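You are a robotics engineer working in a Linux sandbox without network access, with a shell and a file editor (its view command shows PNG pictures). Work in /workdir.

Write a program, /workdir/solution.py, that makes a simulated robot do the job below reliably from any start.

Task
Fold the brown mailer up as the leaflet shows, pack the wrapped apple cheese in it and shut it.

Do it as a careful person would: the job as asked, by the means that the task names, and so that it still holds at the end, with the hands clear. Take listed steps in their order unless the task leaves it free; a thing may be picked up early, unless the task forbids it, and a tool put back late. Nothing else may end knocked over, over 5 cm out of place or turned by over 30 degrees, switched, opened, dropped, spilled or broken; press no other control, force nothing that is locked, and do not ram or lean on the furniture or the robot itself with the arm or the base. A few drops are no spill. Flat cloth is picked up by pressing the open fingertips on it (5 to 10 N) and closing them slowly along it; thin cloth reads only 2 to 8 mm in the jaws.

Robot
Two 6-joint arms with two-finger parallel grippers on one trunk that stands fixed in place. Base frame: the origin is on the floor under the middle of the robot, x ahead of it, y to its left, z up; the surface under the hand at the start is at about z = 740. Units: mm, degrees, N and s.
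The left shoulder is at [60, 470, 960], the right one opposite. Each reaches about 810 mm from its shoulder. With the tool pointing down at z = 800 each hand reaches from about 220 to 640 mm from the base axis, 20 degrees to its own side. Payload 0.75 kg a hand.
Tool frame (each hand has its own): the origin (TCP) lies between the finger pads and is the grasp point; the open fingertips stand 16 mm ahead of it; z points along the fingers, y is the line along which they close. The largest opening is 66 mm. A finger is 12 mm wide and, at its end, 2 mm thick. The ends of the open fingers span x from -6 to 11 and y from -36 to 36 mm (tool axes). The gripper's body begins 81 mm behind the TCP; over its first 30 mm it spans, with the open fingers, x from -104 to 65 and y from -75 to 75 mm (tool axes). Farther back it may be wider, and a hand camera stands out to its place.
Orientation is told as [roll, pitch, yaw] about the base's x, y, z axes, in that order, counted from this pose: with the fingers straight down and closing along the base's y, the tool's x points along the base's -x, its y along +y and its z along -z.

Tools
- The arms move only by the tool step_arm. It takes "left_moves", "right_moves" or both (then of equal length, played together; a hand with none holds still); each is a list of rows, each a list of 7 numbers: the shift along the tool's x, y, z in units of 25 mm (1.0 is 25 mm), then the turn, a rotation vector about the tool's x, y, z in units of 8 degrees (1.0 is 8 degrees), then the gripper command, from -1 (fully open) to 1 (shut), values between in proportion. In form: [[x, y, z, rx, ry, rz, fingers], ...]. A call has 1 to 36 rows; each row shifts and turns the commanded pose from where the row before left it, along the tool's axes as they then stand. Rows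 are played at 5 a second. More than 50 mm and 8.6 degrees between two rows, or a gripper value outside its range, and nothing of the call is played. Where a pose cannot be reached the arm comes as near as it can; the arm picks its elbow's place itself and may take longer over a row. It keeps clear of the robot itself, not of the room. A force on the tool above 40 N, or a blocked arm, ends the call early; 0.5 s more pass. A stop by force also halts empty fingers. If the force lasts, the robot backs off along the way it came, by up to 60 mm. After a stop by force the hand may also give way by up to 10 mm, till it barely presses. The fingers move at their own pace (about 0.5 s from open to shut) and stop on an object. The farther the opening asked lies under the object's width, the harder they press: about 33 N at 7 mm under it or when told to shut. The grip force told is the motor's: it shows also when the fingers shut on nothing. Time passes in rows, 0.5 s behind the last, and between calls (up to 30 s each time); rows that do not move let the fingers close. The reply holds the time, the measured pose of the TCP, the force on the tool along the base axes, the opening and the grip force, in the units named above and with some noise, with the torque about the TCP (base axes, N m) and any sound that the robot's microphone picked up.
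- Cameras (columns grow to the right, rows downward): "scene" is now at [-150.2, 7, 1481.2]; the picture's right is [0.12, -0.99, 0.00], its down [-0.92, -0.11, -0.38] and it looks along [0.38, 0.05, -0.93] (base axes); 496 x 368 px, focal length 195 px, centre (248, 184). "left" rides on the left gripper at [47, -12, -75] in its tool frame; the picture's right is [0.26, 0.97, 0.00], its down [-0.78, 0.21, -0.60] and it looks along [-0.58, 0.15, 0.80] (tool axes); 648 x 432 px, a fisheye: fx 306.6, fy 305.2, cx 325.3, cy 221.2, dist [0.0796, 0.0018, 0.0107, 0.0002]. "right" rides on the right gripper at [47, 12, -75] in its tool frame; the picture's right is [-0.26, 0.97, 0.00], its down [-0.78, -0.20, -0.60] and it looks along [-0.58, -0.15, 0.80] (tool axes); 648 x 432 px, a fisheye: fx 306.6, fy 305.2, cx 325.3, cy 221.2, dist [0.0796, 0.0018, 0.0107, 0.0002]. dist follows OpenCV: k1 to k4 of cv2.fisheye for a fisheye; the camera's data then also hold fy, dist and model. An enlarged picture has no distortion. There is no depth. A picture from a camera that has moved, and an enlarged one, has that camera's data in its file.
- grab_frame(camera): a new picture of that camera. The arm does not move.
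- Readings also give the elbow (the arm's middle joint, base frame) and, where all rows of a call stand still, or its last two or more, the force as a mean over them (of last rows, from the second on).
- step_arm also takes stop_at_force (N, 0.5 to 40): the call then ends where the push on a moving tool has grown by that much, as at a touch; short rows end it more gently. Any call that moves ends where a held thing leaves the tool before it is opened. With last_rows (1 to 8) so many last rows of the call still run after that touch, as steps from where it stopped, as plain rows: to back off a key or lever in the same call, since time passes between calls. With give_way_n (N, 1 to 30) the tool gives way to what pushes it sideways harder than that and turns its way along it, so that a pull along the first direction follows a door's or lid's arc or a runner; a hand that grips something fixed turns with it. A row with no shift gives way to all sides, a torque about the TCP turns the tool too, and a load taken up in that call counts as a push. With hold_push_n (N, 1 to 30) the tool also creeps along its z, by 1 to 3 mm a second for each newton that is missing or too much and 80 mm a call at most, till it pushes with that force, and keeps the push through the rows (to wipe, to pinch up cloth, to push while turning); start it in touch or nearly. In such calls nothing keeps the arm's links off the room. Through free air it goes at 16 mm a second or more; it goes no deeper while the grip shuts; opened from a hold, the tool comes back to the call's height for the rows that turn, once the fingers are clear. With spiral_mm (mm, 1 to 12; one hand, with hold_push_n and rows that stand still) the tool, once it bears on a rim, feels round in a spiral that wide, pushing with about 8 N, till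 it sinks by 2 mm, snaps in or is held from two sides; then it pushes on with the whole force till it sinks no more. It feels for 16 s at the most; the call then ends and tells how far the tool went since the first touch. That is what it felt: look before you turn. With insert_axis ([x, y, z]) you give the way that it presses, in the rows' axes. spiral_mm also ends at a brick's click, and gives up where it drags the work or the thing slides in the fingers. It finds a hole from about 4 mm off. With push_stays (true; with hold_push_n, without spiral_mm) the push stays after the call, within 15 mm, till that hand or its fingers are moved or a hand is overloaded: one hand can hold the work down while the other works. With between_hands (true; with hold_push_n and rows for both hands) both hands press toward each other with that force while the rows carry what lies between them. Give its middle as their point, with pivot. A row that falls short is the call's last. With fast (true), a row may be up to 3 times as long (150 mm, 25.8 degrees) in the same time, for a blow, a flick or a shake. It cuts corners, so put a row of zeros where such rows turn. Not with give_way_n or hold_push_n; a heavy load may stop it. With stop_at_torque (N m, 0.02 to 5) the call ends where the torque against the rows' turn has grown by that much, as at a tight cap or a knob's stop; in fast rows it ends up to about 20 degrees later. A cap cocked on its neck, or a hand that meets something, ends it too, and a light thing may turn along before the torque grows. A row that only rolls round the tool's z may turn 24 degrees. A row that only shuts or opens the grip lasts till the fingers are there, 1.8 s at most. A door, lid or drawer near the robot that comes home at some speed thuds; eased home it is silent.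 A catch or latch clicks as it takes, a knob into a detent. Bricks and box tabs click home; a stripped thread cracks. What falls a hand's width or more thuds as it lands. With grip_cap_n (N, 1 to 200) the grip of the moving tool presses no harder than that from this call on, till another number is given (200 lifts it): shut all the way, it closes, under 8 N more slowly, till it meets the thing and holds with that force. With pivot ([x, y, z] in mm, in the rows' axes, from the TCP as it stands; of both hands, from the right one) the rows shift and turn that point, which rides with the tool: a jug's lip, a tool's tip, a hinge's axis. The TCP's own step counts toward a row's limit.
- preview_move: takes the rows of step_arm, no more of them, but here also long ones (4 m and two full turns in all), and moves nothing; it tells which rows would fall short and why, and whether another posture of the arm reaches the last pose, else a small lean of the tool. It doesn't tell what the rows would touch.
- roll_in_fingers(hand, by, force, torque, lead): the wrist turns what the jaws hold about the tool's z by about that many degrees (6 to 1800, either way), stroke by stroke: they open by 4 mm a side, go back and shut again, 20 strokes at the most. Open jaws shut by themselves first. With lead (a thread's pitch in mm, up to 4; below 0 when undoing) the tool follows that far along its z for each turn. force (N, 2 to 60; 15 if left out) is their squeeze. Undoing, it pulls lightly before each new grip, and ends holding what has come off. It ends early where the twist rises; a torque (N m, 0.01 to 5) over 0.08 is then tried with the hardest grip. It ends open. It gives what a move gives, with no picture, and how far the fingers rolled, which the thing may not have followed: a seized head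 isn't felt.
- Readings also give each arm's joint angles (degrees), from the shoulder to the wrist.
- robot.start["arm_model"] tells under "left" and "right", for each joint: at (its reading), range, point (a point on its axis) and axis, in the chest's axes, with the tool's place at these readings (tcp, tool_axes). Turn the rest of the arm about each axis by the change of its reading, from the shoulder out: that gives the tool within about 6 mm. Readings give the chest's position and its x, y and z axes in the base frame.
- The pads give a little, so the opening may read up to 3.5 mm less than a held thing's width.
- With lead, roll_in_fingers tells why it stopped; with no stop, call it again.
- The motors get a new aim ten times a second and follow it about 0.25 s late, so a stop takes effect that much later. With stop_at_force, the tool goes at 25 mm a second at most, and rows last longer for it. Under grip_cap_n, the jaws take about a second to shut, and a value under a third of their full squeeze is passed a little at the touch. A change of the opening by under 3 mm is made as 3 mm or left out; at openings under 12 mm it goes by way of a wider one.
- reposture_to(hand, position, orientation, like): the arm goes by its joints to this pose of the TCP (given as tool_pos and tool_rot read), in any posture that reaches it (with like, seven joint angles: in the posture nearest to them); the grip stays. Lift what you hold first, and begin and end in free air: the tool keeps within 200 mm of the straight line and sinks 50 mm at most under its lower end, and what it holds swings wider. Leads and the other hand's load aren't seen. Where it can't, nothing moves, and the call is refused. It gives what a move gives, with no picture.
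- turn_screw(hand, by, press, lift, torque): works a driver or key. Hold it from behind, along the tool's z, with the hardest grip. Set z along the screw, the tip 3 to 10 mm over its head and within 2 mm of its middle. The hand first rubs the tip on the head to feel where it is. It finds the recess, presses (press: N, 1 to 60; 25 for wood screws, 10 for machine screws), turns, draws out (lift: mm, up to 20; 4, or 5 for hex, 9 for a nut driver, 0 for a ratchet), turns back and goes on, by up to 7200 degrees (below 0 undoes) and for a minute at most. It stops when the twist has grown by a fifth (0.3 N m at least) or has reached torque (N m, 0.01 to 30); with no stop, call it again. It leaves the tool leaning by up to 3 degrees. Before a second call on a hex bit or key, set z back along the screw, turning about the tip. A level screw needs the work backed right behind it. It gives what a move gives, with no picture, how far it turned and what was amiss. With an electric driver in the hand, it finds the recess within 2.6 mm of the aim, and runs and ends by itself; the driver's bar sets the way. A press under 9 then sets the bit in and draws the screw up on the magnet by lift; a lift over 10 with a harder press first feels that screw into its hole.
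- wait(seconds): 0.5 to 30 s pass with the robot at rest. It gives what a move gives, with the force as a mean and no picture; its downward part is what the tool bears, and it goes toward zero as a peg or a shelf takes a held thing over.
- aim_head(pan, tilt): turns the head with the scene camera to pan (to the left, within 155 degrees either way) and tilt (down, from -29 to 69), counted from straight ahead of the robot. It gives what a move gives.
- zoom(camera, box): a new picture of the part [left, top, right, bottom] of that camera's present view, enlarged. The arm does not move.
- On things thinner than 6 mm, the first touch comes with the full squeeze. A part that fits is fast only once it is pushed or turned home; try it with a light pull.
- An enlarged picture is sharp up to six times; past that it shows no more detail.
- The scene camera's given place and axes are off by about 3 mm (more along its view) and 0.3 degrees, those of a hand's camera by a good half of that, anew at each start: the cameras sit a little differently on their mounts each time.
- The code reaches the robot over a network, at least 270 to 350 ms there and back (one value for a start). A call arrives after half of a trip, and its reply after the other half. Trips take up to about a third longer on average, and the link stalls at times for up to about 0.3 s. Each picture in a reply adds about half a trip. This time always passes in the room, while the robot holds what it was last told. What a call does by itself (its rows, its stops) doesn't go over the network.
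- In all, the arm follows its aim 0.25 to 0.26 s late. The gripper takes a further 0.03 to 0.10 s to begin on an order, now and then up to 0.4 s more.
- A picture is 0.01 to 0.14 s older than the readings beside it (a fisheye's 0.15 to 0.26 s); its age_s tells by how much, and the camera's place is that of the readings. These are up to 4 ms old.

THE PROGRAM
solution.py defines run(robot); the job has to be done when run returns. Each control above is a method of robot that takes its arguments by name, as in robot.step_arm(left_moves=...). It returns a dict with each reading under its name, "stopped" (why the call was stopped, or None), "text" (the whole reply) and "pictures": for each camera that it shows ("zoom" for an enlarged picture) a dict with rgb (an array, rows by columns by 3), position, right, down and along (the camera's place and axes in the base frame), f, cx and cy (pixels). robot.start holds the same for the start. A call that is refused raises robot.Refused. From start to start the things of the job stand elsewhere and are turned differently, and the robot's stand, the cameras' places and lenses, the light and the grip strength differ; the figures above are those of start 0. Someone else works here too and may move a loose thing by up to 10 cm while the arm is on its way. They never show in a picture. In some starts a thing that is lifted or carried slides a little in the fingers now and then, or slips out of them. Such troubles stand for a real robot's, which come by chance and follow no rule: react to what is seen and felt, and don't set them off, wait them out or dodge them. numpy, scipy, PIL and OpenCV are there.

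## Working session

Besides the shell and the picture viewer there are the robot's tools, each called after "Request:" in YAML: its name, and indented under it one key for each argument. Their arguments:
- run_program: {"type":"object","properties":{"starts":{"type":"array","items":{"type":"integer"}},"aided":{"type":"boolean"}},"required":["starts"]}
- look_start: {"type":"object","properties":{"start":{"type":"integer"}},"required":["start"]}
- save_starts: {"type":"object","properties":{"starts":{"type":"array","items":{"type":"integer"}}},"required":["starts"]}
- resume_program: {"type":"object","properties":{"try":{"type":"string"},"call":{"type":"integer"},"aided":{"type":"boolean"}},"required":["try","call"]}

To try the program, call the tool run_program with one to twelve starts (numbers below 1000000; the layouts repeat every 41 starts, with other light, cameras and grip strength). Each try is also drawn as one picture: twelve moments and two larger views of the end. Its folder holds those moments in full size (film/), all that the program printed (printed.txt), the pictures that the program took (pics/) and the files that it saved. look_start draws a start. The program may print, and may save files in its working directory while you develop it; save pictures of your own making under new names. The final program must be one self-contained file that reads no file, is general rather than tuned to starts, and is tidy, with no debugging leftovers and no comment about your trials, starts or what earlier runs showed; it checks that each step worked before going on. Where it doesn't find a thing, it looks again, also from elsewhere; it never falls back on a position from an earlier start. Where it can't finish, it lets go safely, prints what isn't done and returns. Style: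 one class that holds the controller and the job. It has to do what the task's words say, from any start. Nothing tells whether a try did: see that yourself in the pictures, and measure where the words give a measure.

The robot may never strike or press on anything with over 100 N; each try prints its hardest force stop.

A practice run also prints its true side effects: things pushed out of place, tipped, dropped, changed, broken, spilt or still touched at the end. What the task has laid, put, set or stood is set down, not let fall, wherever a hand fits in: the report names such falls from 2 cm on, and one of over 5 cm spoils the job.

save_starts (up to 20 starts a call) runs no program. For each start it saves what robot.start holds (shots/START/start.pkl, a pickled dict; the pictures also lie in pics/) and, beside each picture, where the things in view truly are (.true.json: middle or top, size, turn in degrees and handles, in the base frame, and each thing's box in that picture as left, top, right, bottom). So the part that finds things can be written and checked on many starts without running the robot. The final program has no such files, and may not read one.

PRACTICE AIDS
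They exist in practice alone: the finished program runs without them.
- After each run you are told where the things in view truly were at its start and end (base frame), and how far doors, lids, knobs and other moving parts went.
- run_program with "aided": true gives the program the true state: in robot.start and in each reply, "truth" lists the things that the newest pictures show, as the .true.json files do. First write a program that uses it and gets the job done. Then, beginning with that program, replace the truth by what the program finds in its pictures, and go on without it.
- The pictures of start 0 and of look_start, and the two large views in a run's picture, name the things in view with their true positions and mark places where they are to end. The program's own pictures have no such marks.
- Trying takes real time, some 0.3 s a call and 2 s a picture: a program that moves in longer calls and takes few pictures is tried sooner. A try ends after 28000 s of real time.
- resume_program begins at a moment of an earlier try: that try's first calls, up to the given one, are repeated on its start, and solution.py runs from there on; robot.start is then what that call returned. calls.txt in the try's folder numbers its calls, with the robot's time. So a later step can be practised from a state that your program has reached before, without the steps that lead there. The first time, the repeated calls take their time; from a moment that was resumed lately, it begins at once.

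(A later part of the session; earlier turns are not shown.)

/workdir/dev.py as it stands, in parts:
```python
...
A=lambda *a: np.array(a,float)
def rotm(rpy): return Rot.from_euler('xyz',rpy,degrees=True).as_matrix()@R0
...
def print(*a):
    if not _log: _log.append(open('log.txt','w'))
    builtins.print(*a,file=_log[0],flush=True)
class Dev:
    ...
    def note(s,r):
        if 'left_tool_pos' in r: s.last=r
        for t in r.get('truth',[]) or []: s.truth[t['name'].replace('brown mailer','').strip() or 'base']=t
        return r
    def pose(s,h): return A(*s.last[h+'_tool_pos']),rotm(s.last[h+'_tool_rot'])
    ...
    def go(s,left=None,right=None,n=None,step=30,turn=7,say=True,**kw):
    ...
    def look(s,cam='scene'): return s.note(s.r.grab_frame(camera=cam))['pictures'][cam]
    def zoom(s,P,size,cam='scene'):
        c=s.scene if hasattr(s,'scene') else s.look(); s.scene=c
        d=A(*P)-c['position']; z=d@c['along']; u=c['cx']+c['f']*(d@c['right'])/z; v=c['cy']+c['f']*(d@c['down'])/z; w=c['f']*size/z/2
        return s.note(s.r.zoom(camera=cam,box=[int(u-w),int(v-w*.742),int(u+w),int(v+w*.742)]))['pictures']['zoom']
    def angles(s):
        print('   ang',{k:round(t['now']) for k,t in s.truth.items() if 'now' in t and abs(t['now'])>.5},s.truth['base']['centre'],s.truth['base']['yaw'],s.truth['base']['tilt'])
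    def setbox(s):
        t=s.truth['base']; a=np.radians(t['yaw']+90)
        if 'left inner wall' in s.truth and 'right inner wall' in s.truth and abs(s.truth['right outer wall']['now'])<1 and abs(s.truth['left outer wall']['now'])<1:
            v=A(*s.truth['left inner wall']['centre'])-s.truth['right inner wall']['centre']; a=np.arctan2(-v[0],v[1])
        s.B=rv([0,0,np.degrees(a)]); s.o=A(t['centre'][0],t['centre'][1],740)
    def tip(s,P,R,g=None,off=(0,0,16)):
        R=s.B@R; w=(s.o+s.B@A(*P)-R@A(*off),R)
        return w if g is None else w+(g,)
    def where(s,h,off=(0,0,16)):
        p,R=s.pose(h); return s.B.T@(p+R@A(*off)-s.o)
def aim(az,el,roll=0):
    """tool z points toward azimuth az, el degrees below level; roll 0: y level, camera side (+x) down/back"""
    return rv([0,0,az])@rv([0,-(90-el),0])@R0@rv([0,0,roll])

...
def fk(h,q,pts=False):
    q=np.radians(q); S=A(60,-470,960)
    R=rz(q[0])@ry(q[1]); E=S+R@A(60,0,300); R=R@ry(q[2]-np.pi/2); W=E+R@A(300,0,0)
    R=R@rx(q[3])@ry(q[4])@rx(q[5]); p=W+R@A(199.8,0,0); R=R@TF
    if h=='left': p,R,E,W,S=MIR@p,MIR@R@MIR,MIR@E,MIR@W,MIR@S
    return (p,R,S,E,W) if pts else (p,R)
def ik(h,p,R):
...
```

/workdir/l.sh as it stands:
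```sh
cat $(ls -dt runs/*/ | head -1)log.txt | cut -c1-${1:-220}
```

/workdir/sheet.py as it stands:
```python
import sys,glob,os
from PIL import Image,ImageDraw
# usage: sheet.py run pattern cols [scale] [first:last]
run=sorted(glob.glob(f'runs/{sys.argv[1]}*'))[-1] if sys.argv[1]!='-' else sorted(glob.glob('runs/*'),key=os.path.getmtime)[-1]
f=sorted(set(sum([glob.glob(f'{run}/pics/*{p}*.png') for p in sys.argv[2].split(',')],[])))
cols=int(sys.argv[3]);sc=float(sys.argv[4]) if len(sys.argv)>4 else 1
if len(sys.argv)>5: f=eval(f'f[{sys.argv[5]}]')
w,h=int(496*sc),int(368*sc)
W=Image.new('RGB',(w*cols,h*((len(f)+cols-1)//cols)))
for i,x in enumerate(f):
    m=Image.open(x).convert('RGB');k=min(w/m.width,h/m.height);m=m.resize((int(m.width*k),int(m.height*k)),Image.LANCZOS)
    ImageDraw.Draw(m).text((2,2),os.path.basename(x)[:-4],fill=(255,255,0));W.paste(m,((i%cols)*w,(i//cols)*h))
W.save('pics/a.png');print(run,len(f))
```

Request:
run_program:
  starts: [39]
  aided: true

```text
start 39: the program ran to its end; ended at 59 s after 40 calls; force stops 0; side effects: parcel box is still touched; picture: runs/010_start39/film.png
truly, at the start (base frame, mm): brown mailer middle [320.0, 117.0, 741.0], turned -89.0 degrees; wrapped apple cheese middle [266.0, -230.0, 756.0], turned -92.0 degrees; brown mailer inside top [324.0, 117.0, 743.0], turned -89.0 degrees; brown mailer left outer wall middle [316.0, 247.0, 741.0], turned to 0.0 degrees (shut 90.0, open 0.0); brown mailer right inner wall middle [325.0, -82.0, 741.0], turned to 0.0 degrees (shut 90.0, open 0.0); brown mailer back wall middle [413.0, 120.0, 741.0], turned to -0.0 degrees (shut 90.0, open 0.0); brown mailer right wall top middle [324.0, -47.0, 741.0], turned to 0.0 degrees (shut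 90.0, open 0.0); brown mailer front wall middle [227.0, 115.0, 741.0], turned to 0.0 degrees (shut 90.0, open 0.0); brown mailer right front ear middle [231.0, -7.0, 741.0], turned to -0.0 degrees (shut 90.0, open 0.0); brown mailer right outer wall middle [323.0, -13.0, 741.0], turned to 0.0 degrees (shut 90.0, open 0.0); brown mailer left back ear middle [408.0, 242.0, 741.0], turned to 0.0 degrees (shut 90.0, open 0.0); brown mailer left wall top middle [315.0, 282.0, 741.0], turned to 0.0 degrees (shut 90.0, open 0.0); brown mailer left front ear middle [225.0, 237.0, 741.0], turned to -0.0 degrees (shut 90.0, open 0.0); brown mailer left inner wall middle [314.0, 316.0, 741.0], turned to 0.0 degrees (shut 90.0, open 0.0); brown mailer right back ear middle [414.0, -3.0, 741.0], turned to 0.0 degrees (shut 90.0, open 0.0); brown mailer lid middle [504.0, 122.0, 741.0], turned to 0.0 degrees (shut 90.0, open 0.0)
truly, at the end (base frame, mm): brown mailer middle [326.0, 123.0, 741.0], turned -89.0 degrees; wrapped apple cheese middle [266.0, -230.0, 756.0], turned -92.0 degrees; brown mailer inside top [330.0, 123.0, 743.0], turned -89.0 degrees; brown mailer front wall middle [233.0, 121.0, 742.0], turned to 0.0 degrees (shut 90.0, open 0.0); brown mailer back wall middle [419.0, 125.0, 741.0], turned to 0.0 degrees (shut 90.0, open 0.0); brown mailer right outer wall middle [328.0, -7.0, 742.0], turned to 0.0 degrees (shut 90.0, open 0.0); brown mailer right front ear middle [236.0, -1.0, 742.0], turned to 0.0 degrees (shut 90.0, open 0.0); brown mailer right back ear middle [420.0, 3.0, 742.0], turned to 0.0 degrees (shut 90.0, open 0.0); brown mailer left inner wall middle [322.0, 322.0, 742.0], turned to 0.1 degrees (shut 90.0, open 0.0); brown mailer right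 wall top middle [329.0, -42.0, 742.0], turned to -0.0 degrees (shut 90.0, open 0.0); brown mailer left outer wall middle [323.0, 253.0, 742.0], turned to 0.0 degrees (shut 90.0, open 0.0); brown mailer left wall top middle [322.0, 288.0, 742.0], turned to -0.1 degrees (shut 90.0, open 0.0); brown mailer left front ear middle [232.0, 244.0, 742.0], turned to 0.0 degrees (shut 90.0, open 0.0); brown mailer left back ear middle [415.0, 247.0, 742.0], turned to 0.0 degrees (shut 90.0, open 0.0); brown mailer right inner wall middle [329.0, -76.0, 742.0], turned to -0.0 degrees (shut 90.0, open 0.0); brown mailer lid middle [510.0, 127.0, 741.0], turned to -0.0 degrees (shut 90.0, open 0.0)
truly, parts that move: brown mailer left outer wall turns from 90 (shut) to 0 (open) degrees: 0 at the start, 0 to 0 on the way, 0 at the end; brown mailer right inner wall turns from 90 (shut) to 0 (open) degrees: 0 at the start, 0 to 0 on the way, -0 at the end; brown mailer back wall turns from 90 (shut) to 0 (open) degrees: -0 at the start, -0 to -0 on the way, 0 at the end; brown mailer right wall top turns from 90 (shut) to 0 (open) degrees: 0 at the start, 0 to 0 on the way, -0 at the end; brown mailer front wall turns from 90 (shut) to 0 (open) degrees: 0 at the start, 0 to 0 on the way, 0 at the end; brown mailer right front ear turns from 90 (shut) to 0 (open) degrees: -0 at the start, -0 to -0 on the way, 0 at the end; brown mailer right outer wall turns from 90 (shut) to 0 (open) degrees: 0 at the start, 0 to 0 on the way, 0 at the end; brown mailer left back ear turns from 90 (shut) to 0 (open) degrees: 0 at the start, 0 to 0 on the way, 0 at the end
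```

```bash
cd /workdir; sh l.sh 130; python3 sheet.py - zoom 4 .6 4:16
```

```text
t5 l tip [  2.9 249.2  62.5] err 3 -6 2 F 1 -1 3 w0
t5 r tip [ -3.5 -22.2  61. ] err -3 -2 1 F -5 -8 2 w33
t6 l tip [ -1.6 248.4  18. ] err -1 -6 3 F -2 -1 3 w0
t6 r tip [ -2.4 -20.9  16.5] err -2 -1 2 F -5 -8 4 w33
t8 l tip [ -1.5 248.7   2.8] err -1 -6 3 F -2 -1 4 w0
t8 r tip [ -1.6 -20.2   0.9] err -2 -0 1 F -3 -8 3 w33
t10 l tip [ -0.9 248.7  -2.5] err -1 -6 2 F -3 0 5 w0
t10 r tip [  1.6 -13.8  -0.9] err 1 6 14 F -5 -9 11 w33
t12 l tip [ -0.3 238.1  -1.8] err -0 -4 2 F -3 2 2 w0
   ang {} [323.0, 124.0, 741.0] -89.0 0
t14 l tip [  1.6 235.9  -1.8] err 1 1 2 F -4 10 8 w0
   ang {} [323.0, 124.0, 741.0] -89.0 0
t16 l tip [  2.7 234.6  -1.5] err 2 5 2 F -4 13 11 w0
   ang {} [324.0, 123.0, 741.0] -89.0 0
t18 l tip [  4.5 232.3  -1.1] err 4 7 2 F -4 12 11 w0
   ang {} [325.0, 122.0, 741.0] -89.0 0
t19 l tip [  0.7 221.7  -0.2] err 1 -4 -0 F 0 -1 -4 w0
   ang {} [325.0, 122.0, 741.0] -89.0 0
t21 l tip [  1.  221.9   2.5] err 1 -4 -1 F 3 -0 -6 w0
   ang {} [325.0, 122.0, 741.0] -89.0 0
t23 l tip [  1.7 221.8   5.6] err 2 -4 -1 F 2 -1 -7 w0
   ang {} [325.0, 122.0, 741.0] -89.0 0
t24 l tip [  2.3 221.8  11.2] err 2 -3 -1 F 2 1 -7 w0
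   ang {} [325.0, 122.0, 741.0] -89.0 0
t27 l tip [  2.3 219.8  23.5] err 2 -2 -2 F 4 1 -6 w0
   ang {} [325.0, 122.0, 741.0] -89.0 0
t30 l tip [  1.9 212.3  45.4] err 2 -1 0 F 4 1 -6 w0
   ang {} [325.0, 123.0, 741.0] -89.0 0
t33 l tip [ -2.  188.2  69.1] err -2 -2 -1 F 0 2 -5 w0
   ang {} [325.0, 123.0, 741.0] -89.0 0
t37 l tip [ -2.9 149.9  83.1] err -3 -0 -2 F -0 1 -4 w0
   ang {} [325.0, 123.0, 741.0] -89.0 0
t42 l tip [ -0.9 110.4  91.5] err -1 0 1 F -3 3 1 w0
   ang {} [325.0, 123.0, 741.0] -89.0 0
t45 l tip [-1.  80.1 91.2] err -1 0 1 F -4 4 1 w0
   ang {} [326.0, 123.0, 741.0] -89.0 0
t47 l tip [ -3.2 244.9 116.9] err -3 -5 -3 F 2 -0 -3 w0
   ang {} [326.0, 123.0, 741.0] -89.0 0
   ang {} [326.0, 123.0, 741.0] -89.0 0
runs/010_start39 12
```

View /workdir/pics/a.png

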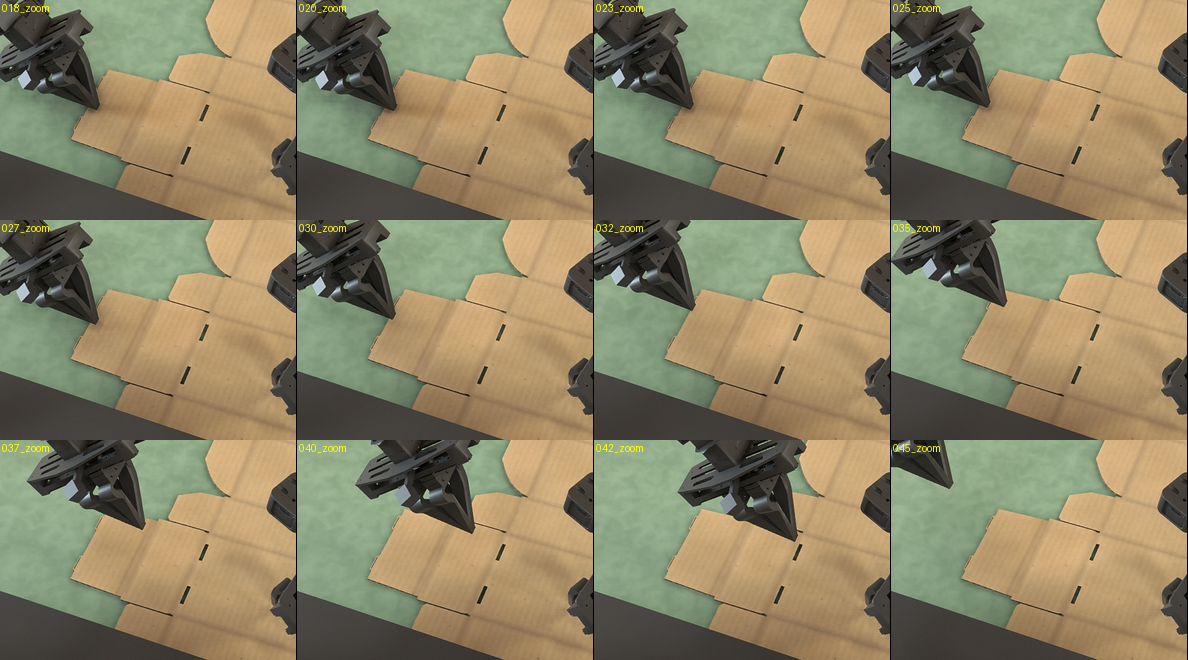

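```bash
cd /workdir; cat > solution.py <<'E'
import sys; sys.path.insert(0,'/workdir')
from dev import *
def run(robot):
    d=Dev(robot)
    d.note(robot.aim_head(pan=20,tilt=55)); d.look(); d.setbox()
    RR=aim(70,62); RL=aim(-90,45,-90); off=(2,-34*np.sign(RL[2,1]),16)
    T=lambda y,z,g=-1: d.tip((0,y,z),RL,g,off)
    d.go(right=d.tip((0,-20,60),RR,0),left=T(260,60))
    d.go(right=d.tip((0,-20,15),RR),left=T(260,15))
    d.go(right=d.tip((0,-20,0),RR),left=T(260,0),step=3)
    d.go(right=d.tip((0,-20,-15),RR),left=T(260,-8),step=3)
    c=d.o+A(0,150,30)
    d.zoom(c,350); d.setbox()
    for y,z in((242,-7),(235,-7),(230,-7),(226,-6),(225,-3),(225,0),(225,4),(224,12),(220,25),(210,45),(190,70),(150,85),(110,90),(80,90)):
        d.go(left=T(y,z),step=3,say=False); d.zoom(c,350); print(d.where('left',off),d.last['left_contact_force']); d.angles()
    d.go(left=T(250,120)); d.zoom(c,350); d.angles()
    robot.wait(seconds=10); d.zoom(c,350); d.angles()
E
```

```text
(no output)
```

Request:
run_program:
  starts: [39]
  aided: true

```text
start 39: the program ran to its end; ended at 62 s after 40 calls; force stops 3, the hardest at 45 N; side effects: none; picture: runs/011_start39/film.png
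truly, at the start (base frame, mm): brown mailer middle [320.0, 117.0, 741.0], turned -89.0 degrees; wrapped apple cheese middle [266.0, -230.0, 756.0], turned -92.0 degrees; brown mailer inside top [324.0, 117.0, 743.0], turned -89.0 degrees; brown mailer left outer wall middle [316.0, 247.0, 741.0], turned to 0.0 degrees (shut 90.0, open 0.0); brown mailer right inner wall middle [325.0, -82.0, 741.0], turned to 0.0 degrees (shut 90.0, open 0.0); brown mailer back wall middle [413.0, 120.0, 741.0], turned to -0.0 degrees (shut 90.0, open 0.0); brown mailer right wall top middle [324.0, -47.0, 741.0], turned to 0.0 degrees (shut 90.0, open 0.0); brown mailer front wall middle [227.0, 115.0, 741.0], turned to 0.0 degrees (shut 90.0, open 0.0); brown mailer right front ear middle [231.0, -7.0, 741.0], turned to -0.0 degrees (shut 90.0, open 0.0); brown mailer right outer wall middle [323.0, -13.0, 741.0], turned to 0.0 degrees (shut 90.0, open 0.0); brown mailer left back ear middle [408.0, 242.0, 741.0], turned to 0.0 degrees (shut 90.0, open 0.0); brown mailer left wall top middle [315.0, 282.0, 741.0], turned to 0.0 degrees (shut 90.0, open 0.0); brown mailer left front ear middle [225.0, 237.0, 741.0], turned to -0.0 degrees (shut 90.0, open 0.0); brown mailer left inner wall middle [314.0, 316.0, 741.0], turned to 0.0 degrees (shut 90.0, open 0.0); brown mailer right back ear middle [414.0, -3.0, 741.0], turned to 0.0 degrees (shut 90.0, open 0.0); brown mailer lid middle [504.0, 122.0, 741.0], turned to 0.0 degrees (shut 90.0, open 0.0)
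truly, at the end (base frame, mm): brown mailer middle [323.0, 114.0, 742.0], turned -87.0 degrees; wrapped apple cheese middle [266.0, -230.0, 756.0], turned -92.0 degrees; brown mailer inside top [327.0, 114.0, 743.0], turned -87.0 degrees; brown mailer front wall middle [231.0, 109.0, 742.0], turned to -0.0 degrees (shut 90.0, open 0.0); brown mailer back wall middle [416.0, 119.0, 742.0], turned to -0.0 degrees (shut 90.0, open 0.0); brown mailer right outer wall middle [330.0, -16.0, 742.0], turned to -0.0 degrees (shut 90.0, open 0.0); brown mailer right front ear middle [238.0, -13.0, 742.0], turned to 0.0 degrees (shut 90.0, open 0.0); brown mailer right back ear middle [421.0, -3.0, 742.0], turned to 0.0 degrees (shut 90.0, open 0.0); brown mailer left outer wall middle [316.0, 244.0, 742.0], turned to 0.0 degrees (shut 90.0, open 0.0); brown mailer right wall top middle [332.0, -50.0, 742.0], turned to 0.0 degrees (shut 90.0, open 0.0); brown mailer left inner wall middle [313.0, 313.0, 742.0], turned to 0.0 degrees (shut 90.0, open 0.0); brown mailer left front ear middle [225.0, 232.0, 742.0], turned to 0.0 degrees (shut 90.0, open 0.0); brown mailer left back ear middle [408.0, 241.0, 742.0], turned to 0.0 degrees (shut 90.0, open 0.0); brown mailer left wall top middle [314.0, 279.0, 742.0], turned to 0.0 degrees (shut 90.0, open 0.0); brown mailer right inner wall middle [334.0, -85.0, 742.0], turned to 0.0 degrees (shut 90.0, open 0.0); brown mailer lid middle [507.0, 124.0, 741.0], turned to 0.0 degrees (shut 90.0, open 0.0)
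truly, parts that move: brown mailer left outer wall turns from 90 (shut) to 0 (open) degrees: 0 at the start, 0 to 0 on the way, 0 at the end; brown mailer right inner wall turns from 90 (shut) to 0 (open) degrees: 0 at the start, 0 to 0 on the way, 0 at the end; brown mailer back wall turns from 90 (shut) to 0 (open) degrees: -0 at the start, -0 to -0 on the way, -0 at the end; brown mailer right wall top turns from 90 (shut) to 0 (open) degrees: 0 at the start, 0 to 0 on the way, 0 at the end; brown mailer front wall turns from 90 (shut) to 0 (open) degrees: 0 at the start, 0 to 0 on the way, -0 at the end; brown mailer right front ear turns from 90 (shut) to 0 (open) degrees: -0 at the start, -0 to -0 on the way, 0 at the end; brown mailer right outer wall turns from 90 (shut) to 0 (open) degrees: 0 at the start, 0 to 0 on the way, -0 at the end; brown mailer left back ear turns from 90 (shut) to 0 (open) degrees: 0 at the start, 0 to 0 on the way, 0 at the end
```

```bash
cd /workdir; sh l.sh 130 | tail -n +7; python3 sheet.py - zoom 4 .6 4:16
```

```text
t10 l tip [  1.1 230.9  20.7] err -1 -5 4 F -6 4 13 w65
t10 r tip [  1.3 -14.1  -1. ] err 1 6 14 F -6 -10 11 w33
[ -4.9 248.   -3.8] [-17.5, 19.1, 22.9]
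   ang {} [323.0, 124.0, 741.0] -89.0 0
   ! ['stopped in row 3 (left hand): the force on the tool passed its limit at 40 N (the readings are from after the stop); the co
[ -2.7 246.1  -3.2] [-0.7, -0.7, 2.4]
   ang {} [323.0, 124.0, 741.0] -89.0 0
   ! ['stopped in row 6 (left hand): the force on the tool passed its limit at 45 N (the readings are from after the stop); the co
[ -2.2 246.   -3.3] [0.0, -0.5, 1.8]
   ang {} [323.0, 124.0, 741.0] -89.0 0
[  0.6 243.6  -3.6] [-14.9, 22.8, 25.5]
   ang {} [323.0, 124.0, 741.0] -89.0 0
   ! ['stopped in row 2 (left hand): the force on the tool passed its limit at 40 N (the readings are from after the stop); the co
[  3.1 235.9  -3.2] [0.4, -1.3, 0.3]
   ang {} [323.0, 114.0, 742.0] -87.0 0
[  0.1 228.9  -2.3] [3.9, 1.3, -5.4]
   ang {} [323.0, 114.0, 742.0] -87.0 0
[  0.8 228.9   1.2] [3.3, -0.2, -5.9]
   ang {} [323.0, 114.0, 742.0] -87.0 0
[  1.4 228.6   8.6] [3.0, 0.8, -6.7]
   ang {} [323.0, 114.0, 742.0] -87.0 0
[ -0.  225.1  21. ] [3.3, 0.5, -6.4]
   ang {} [323.0, 114.0, 742.0] -87.0 0
[ -0.6 215.2  42.6] [2.4, 1.1, -5.6]
   ang {} [323.0, 114.0, 742.0] -87.0 0
[ -4.7 194.5  65.5] [-0.8, 1.2, -4.9]
   ang {} [323.0, 114.0, 742.0] -87.0 0
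[ -4.6 155.2  79.1] [-0.1, 1.0, -5.9]
   ang {} [323.0, 114.0, 742.0] -87.0 0
[ -3.1 115.4  87.5] [-3.9, 3.2, 3.1]
   ang {} [323.0, 114.0, 742.0] -87.0 0
[-2.3 86.  87.3] [-3.9, 4.1, 1.3]
   ang {} [323.0, 114.0, 742.0] -87.0 0
t50 l tip [ -3.6 226.1 139.7] err -6 0 -4 F 1 -0 -4 w66
   ang {} [323.0, 114.0, 742.0] -87.0 0
   ang {} [323.0, 114.0, 742.0] -87.0 0
runs/011_start39 12
```

View /workdir/pics/a.png

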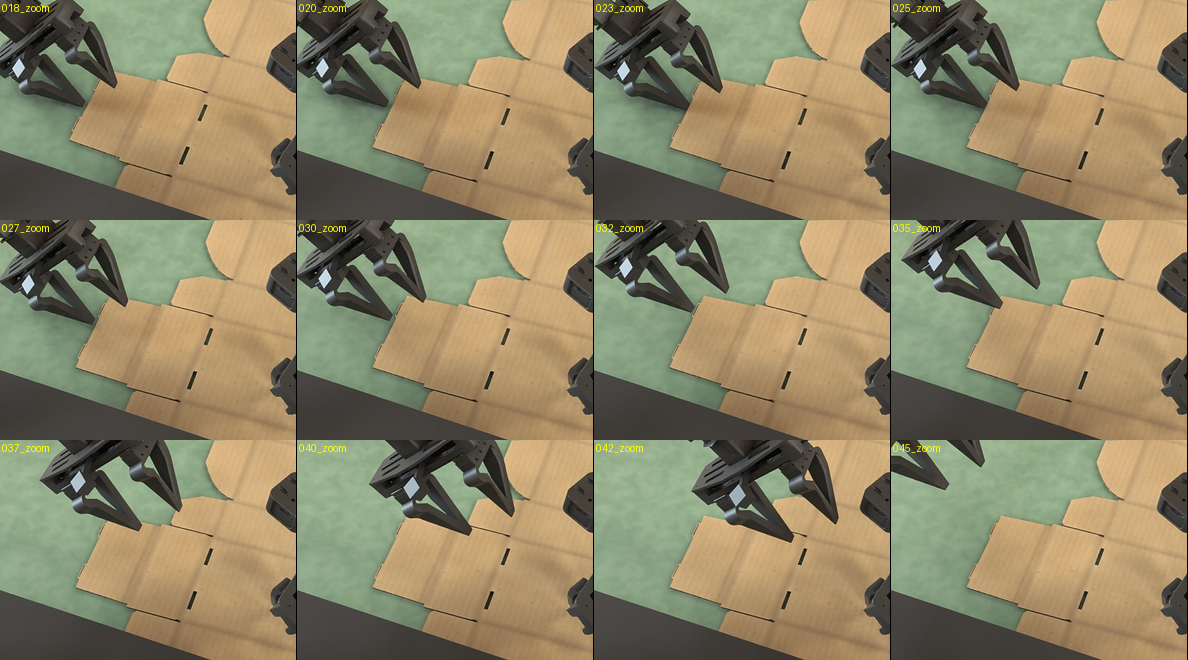

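```bash
cd /workdir; cat >> dev.py <<'E'
def jac(h,q,off=(0,0,0)):
    p,R=fk(h,q); P=p+R@A(*off); J=np.zeros((6,6))
    for i in range(6):
        dq=np.array(q,float); dq[i]+=1e-3; p2,R2=fk(h,dq)
        J[:3,i]=(p2+R2@A(*off)-P)/np.radians(1e-3)/1000; J[3:,i]=Rot.from_matrix(R2@R.T).as_rotvec()/np.radians(1e-3)
    return J
E
cat > fitk.py <<'E'
from dev import *
import builtins,glob;print=builtins.print
np.set_printoptions(precision=2)
X=[];Y=[]
for f in sys.argv[1:] if (sys:=__import__('sys')).argv[1:] else glob.glob('runs/01[01]*/rec.pkl'):
    for r,cmd in pickle.load(open(f,'rb')):
        if r['stopped']: continue
        for h in cmd:
            q=ik(h,A(*r[h+'_tool_pos']),rotm(r[h+'_tool_rot']));qc=ik(h,*cmd[h])
            tau=-jac(h,q).T@np.r_[r[h+'_contact_force'],r[h+'_wrist_torque']]
            X.append(np.radians(qc-q));Y.append(tau)
X=np.array(X);Y=np.array(Y)
for i in range(6):
    c=np.polyfit(X[:,i],Y[:,i],1);print(i,c,'res',np.std(Y[:,i]-np.polyval(c,X[:,i])).round(2),'tau range',np.percentile(Y[:,i],[0,10,50,90,100]),'dq',np.degrees(np.percentile(X[:,i],[0,10,50,90,100])))
for x,y in list(zip(X,Y))[0:44:2]: print(np.degrees(x),y)
E
python3 fitk.py
```

```text
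0 [56.   0.1] res 0.47 tau range [-1.1  -0.5   0.04  0.72  4.15] dq [-0.93 -0.6  -0.07  0.8   3.99]
1 [140.82   0.23] res 1.72 tau range [-1.77 -1.03  0.22  4.72  5.43] dq [-0.83 -0.49  0.44  1.04  1.07]
2 [74.99 -0.55] res 1.06 tau range [-5.59 -1.92 -0.18  1.08  1.76] dq [-1.22 -0.67  0.19  0.85  1.08]
3 [13.68  0.22] res 0.44 tau range [-0.46 -0.13  0.03  0.65  2.53] dq [-1.48 -1.01 -0.1   0.51  1.48]
4 [50.41  0.14] res 0.69 tau range [-1.75 -1.16 -0.28  1.01  1.33] dq [-1.21 -0.72 -0.51  0.37  0.54]
5 [ 5.36 -0.01] res 0.08 tau range [-0.31 -0.07  0.01  0.14  0.23] dq [-1.   -0.51  0.1   0.84  1.21]
[-0.73  0.19  0.2  -0.79 -0.22  0.09] [-0.16  0.91  0.81 -0.46 -0.28 -0.07]
[-0.69  0.49 -0.05 -0.52 -0.64 -0.12] [-0.17  0.52 -0.12 -0.05 -0.57 -0.07]
[-0.71  0.24 -0.14 -0.84 -0.64 -0.23] [-0.33  0.29 -1.06  0.24 -0.81 -0.08]
[-0.59  0.58 -0.29 -0.58 -0.84 -0.31] [ 0.24  1.83 -1.91  0.65 -1.32 -0.12]
[ 2.13  0.42 -0.88  0.83 -1.21 -0.23] [ 2.9   2.29 -5.59  2.53 -0.88 -0.31]
[ 3.99  0.75 -0.82  1.48 -0.36 -0.2 ] [ 4.15  3.5  -4.26  2.1  -0.37 -0.3 ]
[ 0.8  -0.43 -0.14 -0.2   0.16  0.75] [ 0.74 -0.66  1.29 -0.23  1.    0.06]
[ 0.74 -0.48 -0.17 -0.55  0.37  1.21] [ 0.4  -0.76  1.11 -0.25  1.08  0.09]
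[ 0.82 -0.57 -0.1  -0.52  0.49  1.19] [ 0.65 -1.07  0.84 -0.13  1.33  0.04]
[ 0.93 -0.66 -0.22 -0.21  0.4   1.2 ] [ 0.58 -1.01  0.87 -0.1   1.29  0.06]
[ 0.94 -0.21 -0.36  0.16  0.24  0.68] [ 0.67 -1.02  0.39  0.08  1.2   0.05]
[ 0.6  -0.21 -1.02 -0.17  0.43  0.89] [ 0.19 -1.36 -1.08  0.49  0.59  0.05]
[ 0.44 -0.33 -0.98  0.08  0.45  0.71] [ 0.03 -1.77 -1.28  0.7   0.56  0.18]
[ 0.32  0.47 -1.12  0.03  0.54  0.83] [-0.33  0.63 -1.08  0.51 -0.67  0.2 ]
[ 0.38  0.43 -1.13 -0.06  0.52  0.89] [-0.17 -0.02 -1.69  0.61 -0.49  0.14]
[ 0.15 -0.03 -1.22 -0.33  0.51  0.36] [ 0.13 -0.77 -0.4   0.06  0.49 -0.11]
[-0.93  0.15  0.18 -1.33 -0.07  0.55] [-0.04  0.87  0.85 -0.39 -0.16 -0.06]
[-0.74  0.22 -0.39 -1.41 -0.77  0.91] [-0.56  0.2  -1.03  0.17 -0.82 -0.04]
[-0.81  0.25 -0.31 -1.04 -0.71  0.19] [-0.4   0.33 -1.02  0.16 -0.84 -0.07]
[-0.82  0.15 -0.19 -1.04 -0.72  0.31] [-0.31  0.41 -1.18  0.29 -0.79 -0.02]
[-0.26  0.06 -0.12 -0.82 -0.76  0.54] [-0.04 -0.19 -1.21  0.52 -0.27  0.12]
[ 0.8   0.02  0.03 -0.31 -0.89  0.59] [ 1.85  1.33 -0.83  0.73  0.11  0.15]
```

```bash
cd /workdir; cat > solution.py <<'E'
import sys; sys.path.insert(0,'/workdir')
from dev import *
def run(robot):
    d=Dev(robot); d.B=np.eye(3); d.o=A(0,0,740)
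    for RL,P in((aim(0,90),A(300,430,0)),(aim(-90,65,-90),A(330,400,0))):
        T=lambda v: d.tip(P+v,RL,1)
        d.go(left=T(A(0,0,40))); d.go(left=T(A(0,0,0)),step=4)
        for v in [(0,0,-4),(0,0,-8),(0,0,-12),(0,0,-15),(4,0,-15),(8,0,-15),(0,0,-15),(-8,0,-15),(0,0,-15),(0,4,-15),(0,10,-15),(0,0,-15),(0,-5,-12),(0,0,-12),(0,0,-6),(0,0,0),(0,0,6)]:
            d.go(left=T(A(*v)),step=3,say=False); d.go(left=(None,None),n=2)
        d.go(left=T(A(0,0,40)))
E
```

```text
(no output)
```

Request:
run_program:
  starts: [39]

```text
start 39: the program ran to its end; ended at 111 s after 74 calls; force stops 23, the hardest at 59 N; side effects: none; picture: runs/012_start39/film.png
truly, at the start (base frame, mm): brown mailer middle [320.0, 117.0, 741.0], turned -89.0 degrees; wrapped apple cheese middle [266.0, -230.0, 756.0], turned -92.0 degrees; brown mailer inside top [324.0, 117.0, 743.0], turned -89.0 degrees; brown mailer left outer wall middle [316.0, 247.0, 741.0], turned to 0.0 degrees (shut 90.0, open 0.0); brown mailer right inner wall middle [325.0, -82.0, 741.0], turned to 0.0 degrees (shut 90.0, open 0.0); brown mailer back wall middle [413.0, 120.0, 741.0], turned to -0.0 degrees (shut 90.0, open 0.0); brown mailer right wall top middle [324.0, -47.0, 741.0], turned to 0.0 degrees (shut 90.0, open 0.0); brown mailer front wall middle [227.0, 115.0, 741.0], turned to 0.0 degrees (shut 90.0, open 0.0); brown mailer right front ear middle [231.0, -7.0, 741.0], turned to -0.0 degrees (shut 90.0, open 0.0); brown mailer right outer wall middle [323.0, -13.0, 741.0], turned to 0.0 degrees (shut 90.0, open 0.0); brown mailer left back ear middle [408.0, 242.0, 741.0], turned to 0.0 degrees (shut 90.0, open 0.0); brown mailer left wall top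 middle [315.0, 282.0, 741.0], turned to 0.0 degrees (shut 90.0, open 0.0); brown mailer left front ear middle [225.0, 237.0, 741.0], turned to -0.0 degrees (shut 90.0, open 0.0); brown mailer left inner wall middle [314.0, 316.0, 741.0], turned to 0.0 degrees (shut 90.0, open 0.0); brown mailer right back ear middle [414.0, -3.0, 741.0], turned to 0.0 degrees (shut 90.0, open 0.0); brown mailer lid middle [504.0, 122.0, 741.0], turned to 0.0 degrees (shut 90.0, open 0.0)
truly, at the end (base frame, mm): brown mailer middle [320.0, 117.0, 741.0], turned -89.0 degrees; wrapped apple cheese middle [266.0, -230.0, 756.0], turned -92.0 degrees; brown mailer inside top [324.0, 117.0, 743.0], turned -89.0 degrees; brown mailer left inner wall middle [314.0, 316.0, 741.0], turned to 0.0 degrees (shut 90.0, open 0.0); brown mailer left wall top middle [315.0, 282.0, 741.0], turned to 0.0 degrees (shut 90.0, open 0.0); brown mailer left outer wall middle [316.0, 247.0, 741.0], turned to 0.0 degrees (shut 90.0, open 0.0); brown mailer left back ear middle [408.0, 242.0, 741.0], turned to 0.0 degrees (shut 90.0, open 0.0); brown mailer left front ear middle [225.0, 237.0, 741.0], turned to -0.0 degrees (shut 90.0, open 0.0); brown mailer left lid wing middle [502.0, 233.0, 741.0], turned to 0.0 degrees (shut 90.0, open 0.0); brown mailer back wall middle [413.0, 120.0, 741.0], turned to -0.0 degrees (shut 90.0, open 0.0); brown mailer right inner wall middle [325.0, -82.0, 741.0], turned to 0.0 degrees (shut 90.0, open 0.0); brown mailer right wall top middle [324.0, -47.0, 741.0], turned to 0.0 degrees (shut 90.0, open 0.0); brown mailer right front ear middle [231.0, -7.0, 741.0], turned to -0.0 degrees (shut 90.0, open 0.0); brown mailer right outer wall middle [323.0, -13.0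, 741.0], turned to 0.0 degrees (shut 90.0, open 0.0); brown mailer front wall middle [227.0, 115.0, 741.0], turned to 0.0 degrees (shut 90.0, open 0.0); brown mailer lid middle [504.0, 122.0, 741.0], turned to 0.0 degrees (shut 90.0, open 0.0)
truly, parts that move: brown mailer left outer wall turns from 90 (shut) to 0 (open) degrees: 0 at the start, 0 to 0 on the way, 0 at the end; brown mailer right inner wall turns from 90 (shut) to 0 (open) degrees: 0 at the start, 0 to 0 on the way, 0 at the end; brown mailer back wall turns from 90 (shut) to 0 (open) degrees: -0 at the start, -0 to -0 on the way, -0 at the end; brown mailer right wall top turns from 90 (shut) to 0 (open) degrees: 0 at the start, 0 to 0 on the way, 0 at the end; brown mailer front wall turns from 90 (shut) to 0 (open) degrees: 0 at the start, 0 to 0 on the way, 0 at the end; brown mailer right front ear turns from 90 (shut) to 0 (open) degrees: -0 at the start, -0 to -0 on the way, -0 at the end; brown mailer right outer wall turns from 90 (shut) to 0 (open) degrees: 0 at the start, 0 to 0 on the way, 0 at the end; brown mailer left back ear turns from 90 (shut) to 0 (open) degrees: 0 at the start, 0 to 0 on the way, 0 at the end
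```

```bash
cd /workdir; sh l.sh 130; sed -i 's/for h in cmd:/for h in ["left"]:/; $d' fitk.py; python3 fitk.py runs/012*/rec.pkl
```

```text
t3 l tip [302.8 424.1  42.3] err 3 -6 2 F -0 -0 2 w0
t6 l tip [303.3 424.    3.8] err 3 -6 4 F -1 -1 3 w0
t9 l tip [303.1 424.    0. ] err 3 -6 4 F 1 0 9 w0
t11 l tip [303.4 424.2  -0.4] err 3 -6 8 F -6 1 31 w0
   ! ['stopped in row 2 (left hand): the force on the tool passed its limit at 44 N (the readings are from after the stop); the co
t14 l tip [303.2 424.3   0. ] err 0 -0 0 F 1 0 8 w1
   ! ['stopped in row 5 (left hand): the force on the tool passed its limit at 46 N (the readings are from after the stop); the co
t17 l tip [303.1 424.4   0.1] err 0 0 0 F -2 -1 6 w1
   ! ['stopped in row 5 (left hand): the force on the tool passed its limit at 49 N (the readings are from after the stop); the co
t20 l tip [303.3 424.6   0.5] err 0 0 0 F 1 0 5 w0
   ! ['stopped in row 5 (left hand): the force on the tool passed its limit at 43 N (the readings are from after the stop); the co
t22 l tip [303.2 424.5   0.5] err 0 0 0 F -2 1 4 w0
   ! ['stopped in row 5 (left hand): the force on the tool passed its limit at 59 N (the readings are from after the stop); the co
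t25 l tip [303.  424.6   0.5] err -0 0 0 F -2 0 1 w0
   ! ['stopped in row 6 (left hand): the force on the tool passed its limit at 55 N (the readings are from after the stop); the co
t28 l tip [303.1 425.    0.3] err 0 0 0 F -3 1 3 w0
   ! ['stopped in row 5 (left hand): the force on the tool passed its limit at 48 N (the readings are from after the stop); the co
t32 l tip [303.1 425.    0.3] err 0 0 0 F -3 -1 3 w0
   ! ['stopped in row 6 (left hand): the force on the tool passed its limit at 48 N (the readings are from after the stop); the co
t34 l tip [303.1 425.1   0.3] err 0 0 0 F -3 0 3 w0
   ! ['stopped in row 7 (left hand): the force on the tool passed its limit at 45 N (the readings are from after the stop); the co
t38 l tip [303.1 425.2   0.3] err 0 0 0 F -2 0 4 w0
   ! ['stopped in row 5 (left hand): the force on the tool passed its limit at 48 N (the readings are from after the stop); the co
t41 l tip [303.1 425.2   0.3] err 0 0 0 F -2 0 2 w0
   ! ['stopped in row 5 (left hand): the force on the tool passed its limit at 42 N (the readings are from after the stop); the co
t44 l tip [303.  425.    0.2] err 0 0 0 F -3 0 3 w0
   ! ['stopped in row 5 (left hand): the force on the tool passed its limit at 45 N (the readings are from after the stop); the co
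t47 l tip [303.  425.1   0.2] err 0 0 0 F -3 -1 4 w0
t49 l tip [303.3 425.2  -0.1] err 3 -5 6 F -8 -3 27 w0
t52 l tip [302.3 426.9   0.3] err 2 -3 0 F 1 -2 0 w0
t54 l tip [299.1 428.3   3.1] err -1 -2 -3 F 3 -1 -6 w0
t56 l tip [296.2 429.5  35.7] err -4 -0 -4 F 1 -0 -5 w0
t57 l tip [327.2 399.7  39.2] err -3 -0 -1 F -4 -1 2 w0
t60 l tip [327.8 398.4   0.3] err -2 -2 0 F -3 -1 4 w0
t63 l tip [328.2 398.4  -1.1] err -2 -1 3 F -9 3 19 w0
t65 l tip [328.2 398.7  -1.6] err -2 -1 6 F -11 7 31 w0
   ! ['stopped in row 2 (left hand): the force on the tool passed its limit at 44 N (the readings are from after the stop); the co
t68 l tip [327.9 398.5  -1. ] err 0 -0 0 F 1 1 3 w0
   ! ['stopped in row 5 (left hand): the force on the tool passed its limit at 53 N (the readings are from after the stop); the co
t71 l tip [327.9 398.9  -1.4] err 0 -0 0 F -1 2 7 w0
   ! ['stopped in row 5 (left hand): the force on the tool passed its limit at 43 N (the readings are from after the stop); the co
t74 l tip [327.9 398.9  -1.3] err 0 -0 0 F 2 1 4 w0
   ! ['stopped in row 6 (left hand): the force on the tool passed its limit at 48 N (the readings are from after the stop); the co
t77 l tip [327.9 398.9  -1.4] err 0 0 0 F 1 0 4 w0
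   ! ['stopped in row 5 (left hand): the force on the tool passed its limit at 46 N (the readings are from after the stop); the co
t80 l tip [327.9 398.8  -1.4] err 0 -0 0 F 0 2 6 w0
   ! ['stopped in row 5 (left hand): the force on the tool passed its limit at 49 N (the readings are from after the stop); the co
t83 l tip [327.7 399.2  -1.4] err 0 -0 0 F 0 2 6 w0
   ! ['stopped in row 5 (left hand): the force on the tool passed its limit at 44 N (the readings are from after the stop); the co
t86 l tip [327.8 399.   -1.4] err 0 -0 0 F 0 3 6 w0
   ! ['stopped in row 5 (left hand): the force on the tool passed its limit at 44 N (the readings are from after the stop); the co
t90 l tip [327.9 399.   -1.4] err 0 -0 0 F 0 3 7 w0
   ! ['stopped in row 6 (left hand): the force on the tool passed its limit at 43 N (the readings are from after the stop); the co
t93 l tip [327.9 399.   -1.4] err 0 -0 0 F 0 2 7 w0
   ! ['stopped in row 5 (left hand): the force on the tool passed its limit at 48 N (the readings are from after the stop); the co
t96 l tip [327.9 399.   -1.4] err -0 0 0 F -0 1 8 w0
   ! ['stopped in row 4 (left hand): the force on the tool passed its limit at 49 N (the readings are from after the stop); the co
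t99 l tip [328.  398.9  -1.4] err -0 0 0 F -1 3 7 w0
t102 l tip [327.8 398.9  -1.4] err -2 -1 10 F 0 2 6 w0
t105 l tip [327.1 399.7   1.4] err -3 0 7 F 2 -0 -6 w0
t108 l tip [328.  399.9   7.8] err -2 0 8 F 3 1 -6 w0
t110 l tip [327.6 399.8  13.2] err -2 0 7 F 4 0 -5 w0
t111 l tip [327.2 399.9  47.9] err -3 0 8 F 5 -0 -4 w0
0 [25.82  0.05] res 0.41 tau range [-1.22 -0.4   0.07  0.61  1.52] dq [-0.78 -0.54  0.    1.15  1.2 ]
1 [82.23  0.75] res 1.78 tau range [-1.13 -0.61  0.94  5.46  6.98] dq [-0.82 -0.02  0.04  1.4   1.89]
2 [33.75  0.12] res 1.08 tau range [-2.31 -1.55  0.32  1.4   1.71] dq [-0.75 -0.53 -0.02  0.24  0.38]
3 [5.07 0.01] res 0.18 tau range [-0.42 -0.21 -0.05  0.15  0.57] dq [-2.48 -1.55 -0.17  0.11  0.57]
4 [ 2.88 -0.33] res 0.96 tau range [-3.37 -1.49 -0.28  0.9   1.07] dq [-2.3  -1.92 -0.09  0.22  0.7 ]
5 [ 0.23 -0.01] res 0.04 tau range [-0.09 -0.07 -0.01  0.04  0.08] dq [-0.77 -0.05  0.33  1.25  1.69]
```

```bash
cd /workdir; cat > fitk.py <<'E'
from dev import *
import builtins,glob,sys,re;print=builtins.print
np.set_printoptions(precision=2)
X=[];Y=[]
for f in glob.glob('runs/%s*/rec.pkl'%sys.argv[1]):
    prev=None
    for r,cmd in pickle.load(open(f,'rb')):
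        m=re.search(r'stops so far: (\d+)',r['text']);ns=m and m.group(1)
        cur={}
        for h in cmd:
            q=ik(h,A(*r[h+'_tool_pos']),rotm(r[h+'_tool_rot']));qc=ik(h,*cmd[h])
            cur[h]=(np.radians(qc-q),-jac(h,q).T@np.r_[r[h+'_contact_force'],r[h+'_wrist_torque']],q)
            if prev and not r['stopped'] and not prev[2] and ns==prev[1] and np.abs(q-prev[0][h][2]).max()<3:
                X.append(cur[h][0]-prev[0][h][0]);Y.append(cur[h][1]-prev[0][h][1])
        prev=(cur,ns,r['stopped'])
X=np.array(X);Y=np.array(Y)
for i in range(6):
    k=X[:,i]@Y[:,i]/(X[:,i]@X[:,i]);k2=Y[:,i]@Y[:,i]/(X[:,i]@Y[:,i]);print(i,k.round(1),k2.round(1),'res',np.std(Y[:,i]-k*X[:,i]).round(2))
    j=np.argsort(-np.abs(X[:,i]))[:8];print('   ',np.degrees(X[j,i]),Y[j,i])
E
python3 fitk.py '01[012]'
```

```text
0 61.8 108.4 res 0.41
    [ 2.72 -2.38  1.08  1.06  0.83 -0.78  0.56  0.29] [ 2.66 -2.73  0.91  1.9   0.84 -0.59  0.27  0.47]
1 198.3 282.9 res 0.81
    [ 1.73  1.4  -1.35  0.99  0.9   0.9  -0.81  0.67] [ 5.33  4.94 -4.33  4.56  3.72  4.42 -0.74  2.59]
2 210.6 489.8 res 0.58
    [-0.71 -0.59  0.53  0.45  0.21  0.17 -0.15  0.15] [-2.27 -3.68  2.12  2.14 -1.    0.91 -0.85  0.38]
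3 39.0 93.0 res 0.19
    [ 1.41 -1.01 -0.66  0.53  0.5  -0.43  0.41 -0.34] [ 1.88 -0.6  -0.06  0.08  0.21 -0.05  0.38 -0.01]
4 81.1 185.1 res 0.45
    [-1.97  1.02 -0.73 -0.65 -0.61  0.39 -0.38 -0.32] [-3.09  2.12 -1.26 -0.78 -1.17  0.76  0.45 -0.34]
5 0.5 491.4 res 0.05
    [0.65 0.54 0.5  0.49 0.46 0.39 0.38 0.35] [-0.03  0.07  0.01 -0.09  0.03  0.01  0.01  0.01]
```

```bash
cd /workdir; cat >> dev.py <<'E'
K=A(65,230,230,60,90,15)
def loaded(h,p,R,F,off=(0,0,16)):
    q=ik(h,p,R); return fk(h,q+np.degrees(jac(h,q,off)[:3].T@A(*F)/K))
def push(d,h,F,off=(0,0,16),R=None,shift=(0,0,0),**kw):
    p,Rm=d.pose(h)
    if R is None: R=Rm
    p=p+Rm@A(*off)-R@A(*off)+d.B@A(*shift)
    d.go(**{h:loaded(h,p,R,d.B@A(*F),off)},say=False,**kw)
    print('push',h[0],F,'->',d.where(h,off),d.B.T@d.last[h+'_contact_force'])
E
cat > solution.py <<'E'
import sys; sys.path.insert(0,'/workdir')
from dev import *
def run(robot):
    d=Dev(robot)
    d.note(robot.aim_head(pan=20,tilt=55)); d.look(); d.setbox()
    RR=aim(70,62); RL=aim(-90,65,-90); off=(2,-34*np.sign(RL[2,1]),16)
    T=lambda y,z,g=-1: d.tip((0,y,z),RL,g,off)
    d.go(right=d.tip((0,-20,60),RR,1),left=T(250,60))
    d.go(right=d.tip((0,-20,10),RR),left=T(250,10))
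    for f in(8,8,12,20,20): push(d,'right',(0,0,-f),step=3)
    for f in(8,8,8): push(d,'left',(0,0,-f),off,step=3)
    c=d.o+A(0,150,30)
    d.zoom(c,350); d.angles()
    for f in(8,10,12,12,14): push(d,'left',(0,-f,-4),off,step=3)
    d.zoom(c,350); d.angles()
    p0=d.where('left',off)
    for a in(2,5,10,20,30,45,60,80,100):
        a=np.radians(a); r=131
        p,R=T(p0[1]-r+r*np.cos(a),p0[2]+r*np.sin(a))[:2]; f=12 if a<.1 else 7
        d.go(left=loaded('left',p,R,d.B@A(0,-f*np.cos(a),-f*np.sin(a)+2),off),step=3,say=False); d.zoom(c,350); print(d.where('left',off),d.last['left_contact_force']); d.angles()
    d.go(left=T(150,220));d.go(left=T(250,220)); d.zoom(c,350); d.angles()
    robot.wait(seconds=10); d.zoom(c,350); d.angles()
E
```

```text
(no output)
```

Request:
run_program:
  starts: [39]
  aided: true

```text
start 39: the program ran to its end; ended at 72 s after 43 calls; force stops 1, the hardest at 40 N; side effects: parcel box is still touched; picture: runs/013_start39/film.png
truly, at the start (base frame, mm): brown mailer middle [320.0, 117.0, 741.0], turned -89.0 degrees; wrapped apple cheese middle [266.0, -230.0, 756.0], turned -92.0 degrees; brown mailer inside top [324.0, 117.0, 743.0], turned -89.0 degrees; brown mailer left outer wall middle [316.0, 247.0, 741.0], turned to 0.0 degrees (shut 90.0, open 0.0); brown mailer right inner wall middle [325.0, -82.0, 741.0], turned to 0.0 degrees (shut 90.0, open 0.0); brown mailer back wall middle [413.0, 120.0, 741.0], turned to -0.0 degrees (shut 90.0, open 0.0); brown mailer right wall top middle [324.0, -47.0, 741.0], turned to 0.0 degrees (shut 90.0, open 0.0); brown mailer front wall middle [227.0, 115.0, 741.0], turned to 0.0 degrees (shut 90.0, open 0.0); brown mailer right front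 ear middle [231.0, -7.0, 741.0], turned to -0.0 degrees (shut 90.0, open 0.0); brown mailer right outer wall middle [323.0, -13.0, 741.0], turned to 0.0 degrees (shut 90.0, open 0.0); brown mailer left back ear middle [408.0, 242.0, 741.0], turned to 0.0 degrees (shut 90.0, open 0.0); brown mailer left wall top middle [315.0, 282.0, 741.0], turned to 0.0 degrees (shut 90.0, open 0.0); brown mailer left front ear middle [225.0, 237.0, 741.0], turned to -0.0 degrees (shut 90.0, open 0.0); brown mailer left inner wall middle [314.0, 316.0, 741.0], turned to 0.0 degrees (shut 90.0, open 0.0); brown mailer right back ear middle [414.0, -3.0, 741.0], turned to 0.0 degrees (shut 90.0, open 0.0); brown mailer lid middle [504.0, 122.0, 741.0], turned to 0.0 degrees (shut 90.0, open 0.0)
truly, at the end (base frame, mm): brown mailer middle [330.0, 110.0, 741.0], turned -88.0 degrees; wrapped apple cheese middle [266.0, -230.0, 756.0], turned -92.0 degrees; brown mailer inside top [334.0, 110.0, 743.0], turned -88.0 degrees; brown mailer front wall middle [237.0, 107.0, 742.0], turned to 0.1 degrees (shut 90.0, open 0.0); brown mailer right outer wall middle [334.0, -20.0, 742.0], turned to 0.0 degrees (shut 90.0, open 0.0); brown mailer back wall middle [423.0, 113.0, 741.0], turned to -0.0 degrees (shut 90.0, open 0.0); brown mailer right front ear middle [242.0, -15.0, 742.0], turned to 0.0 degrees (shut 90.0, open 0.0); brown mailer right back ear middle [425.0, -9.0, 742.0], turned to 0.0 degrees (shut 90.0, open 0.0); brown mailer right wall top middle [335.0, -55.0, 742.0], turned to -0.0 degrees (shut 90.0, open 0.0); brown mailer left outer wall middle [326.0, 240.0, 742.0], turned to 0.1 degrees (shut 90.0, open 0.0); brown mailer right inner wall middle [336.0, -89.0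, 742.0], turned to -0.0 degrees (shut 90.0, open 0.0); brown mailer left front ear middle [234.0, 229.0, 742.0], turned to 0.0 degrees (shut 90.0, open 0.0); brown mailer left back ear middle [418.0, 235.0, 742.0], turned to 0.0 degrees (shut 90.0, open 0.0); brown mailer lid middle [514.0, 116.0, 741.0], turned to -0.0 degrees (shut 90.0, open 0.0); brown mailer left wall top middle [325.0, 275.0, 742.0], turned to -0.0 degrees (shut 90.0, open 0.0); brown mailer right lid wing middle [519.0, 5.0, 742.0], turned to 0.0 degrees (shut 90.0, open 0.0)
truly, parts that move: brown mailer left outer wall turns from 90 (shut) to 0 (open) degrees: 0 at the start, 0 to 0.1 on the way, 0.1 at the end; brown mailer right inner wall turns from 90 (shut) to 0 (open) degrees: 0 at the start, 0 to 0 on the way, -0 at the end; brown mailer back wall turns from 90 (shut) to 0 (open) degrees: -0 at the start, -0 to -0 on the way, -0 at the end; brown mailer right wall top turns from 90 (shut) to 0 (open) degrees: 0 at the start, 0 to 0 on the way, -0 at the end; brown mailer front wall turns from 90 (shut) to 0 (open) degrees: 0 at the start, 0 to 0.1 on the way, 0.1 at the end; brown mailer right front ear turns from 90 (shut) to 0 (open) degrees: -0 at the start, -0 to -0 on the way, 0 at the end; brown mailer right outer wall turns from 90 (shut) to 0 (open) degrees: 0 at the start, 0 to 0 on the way, 0 at the end; brown mailer left back ear turns from 90 (shut) to 0 (open) degrees: 0 at the start, 0 to 0 on the way, 0 at the end
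```

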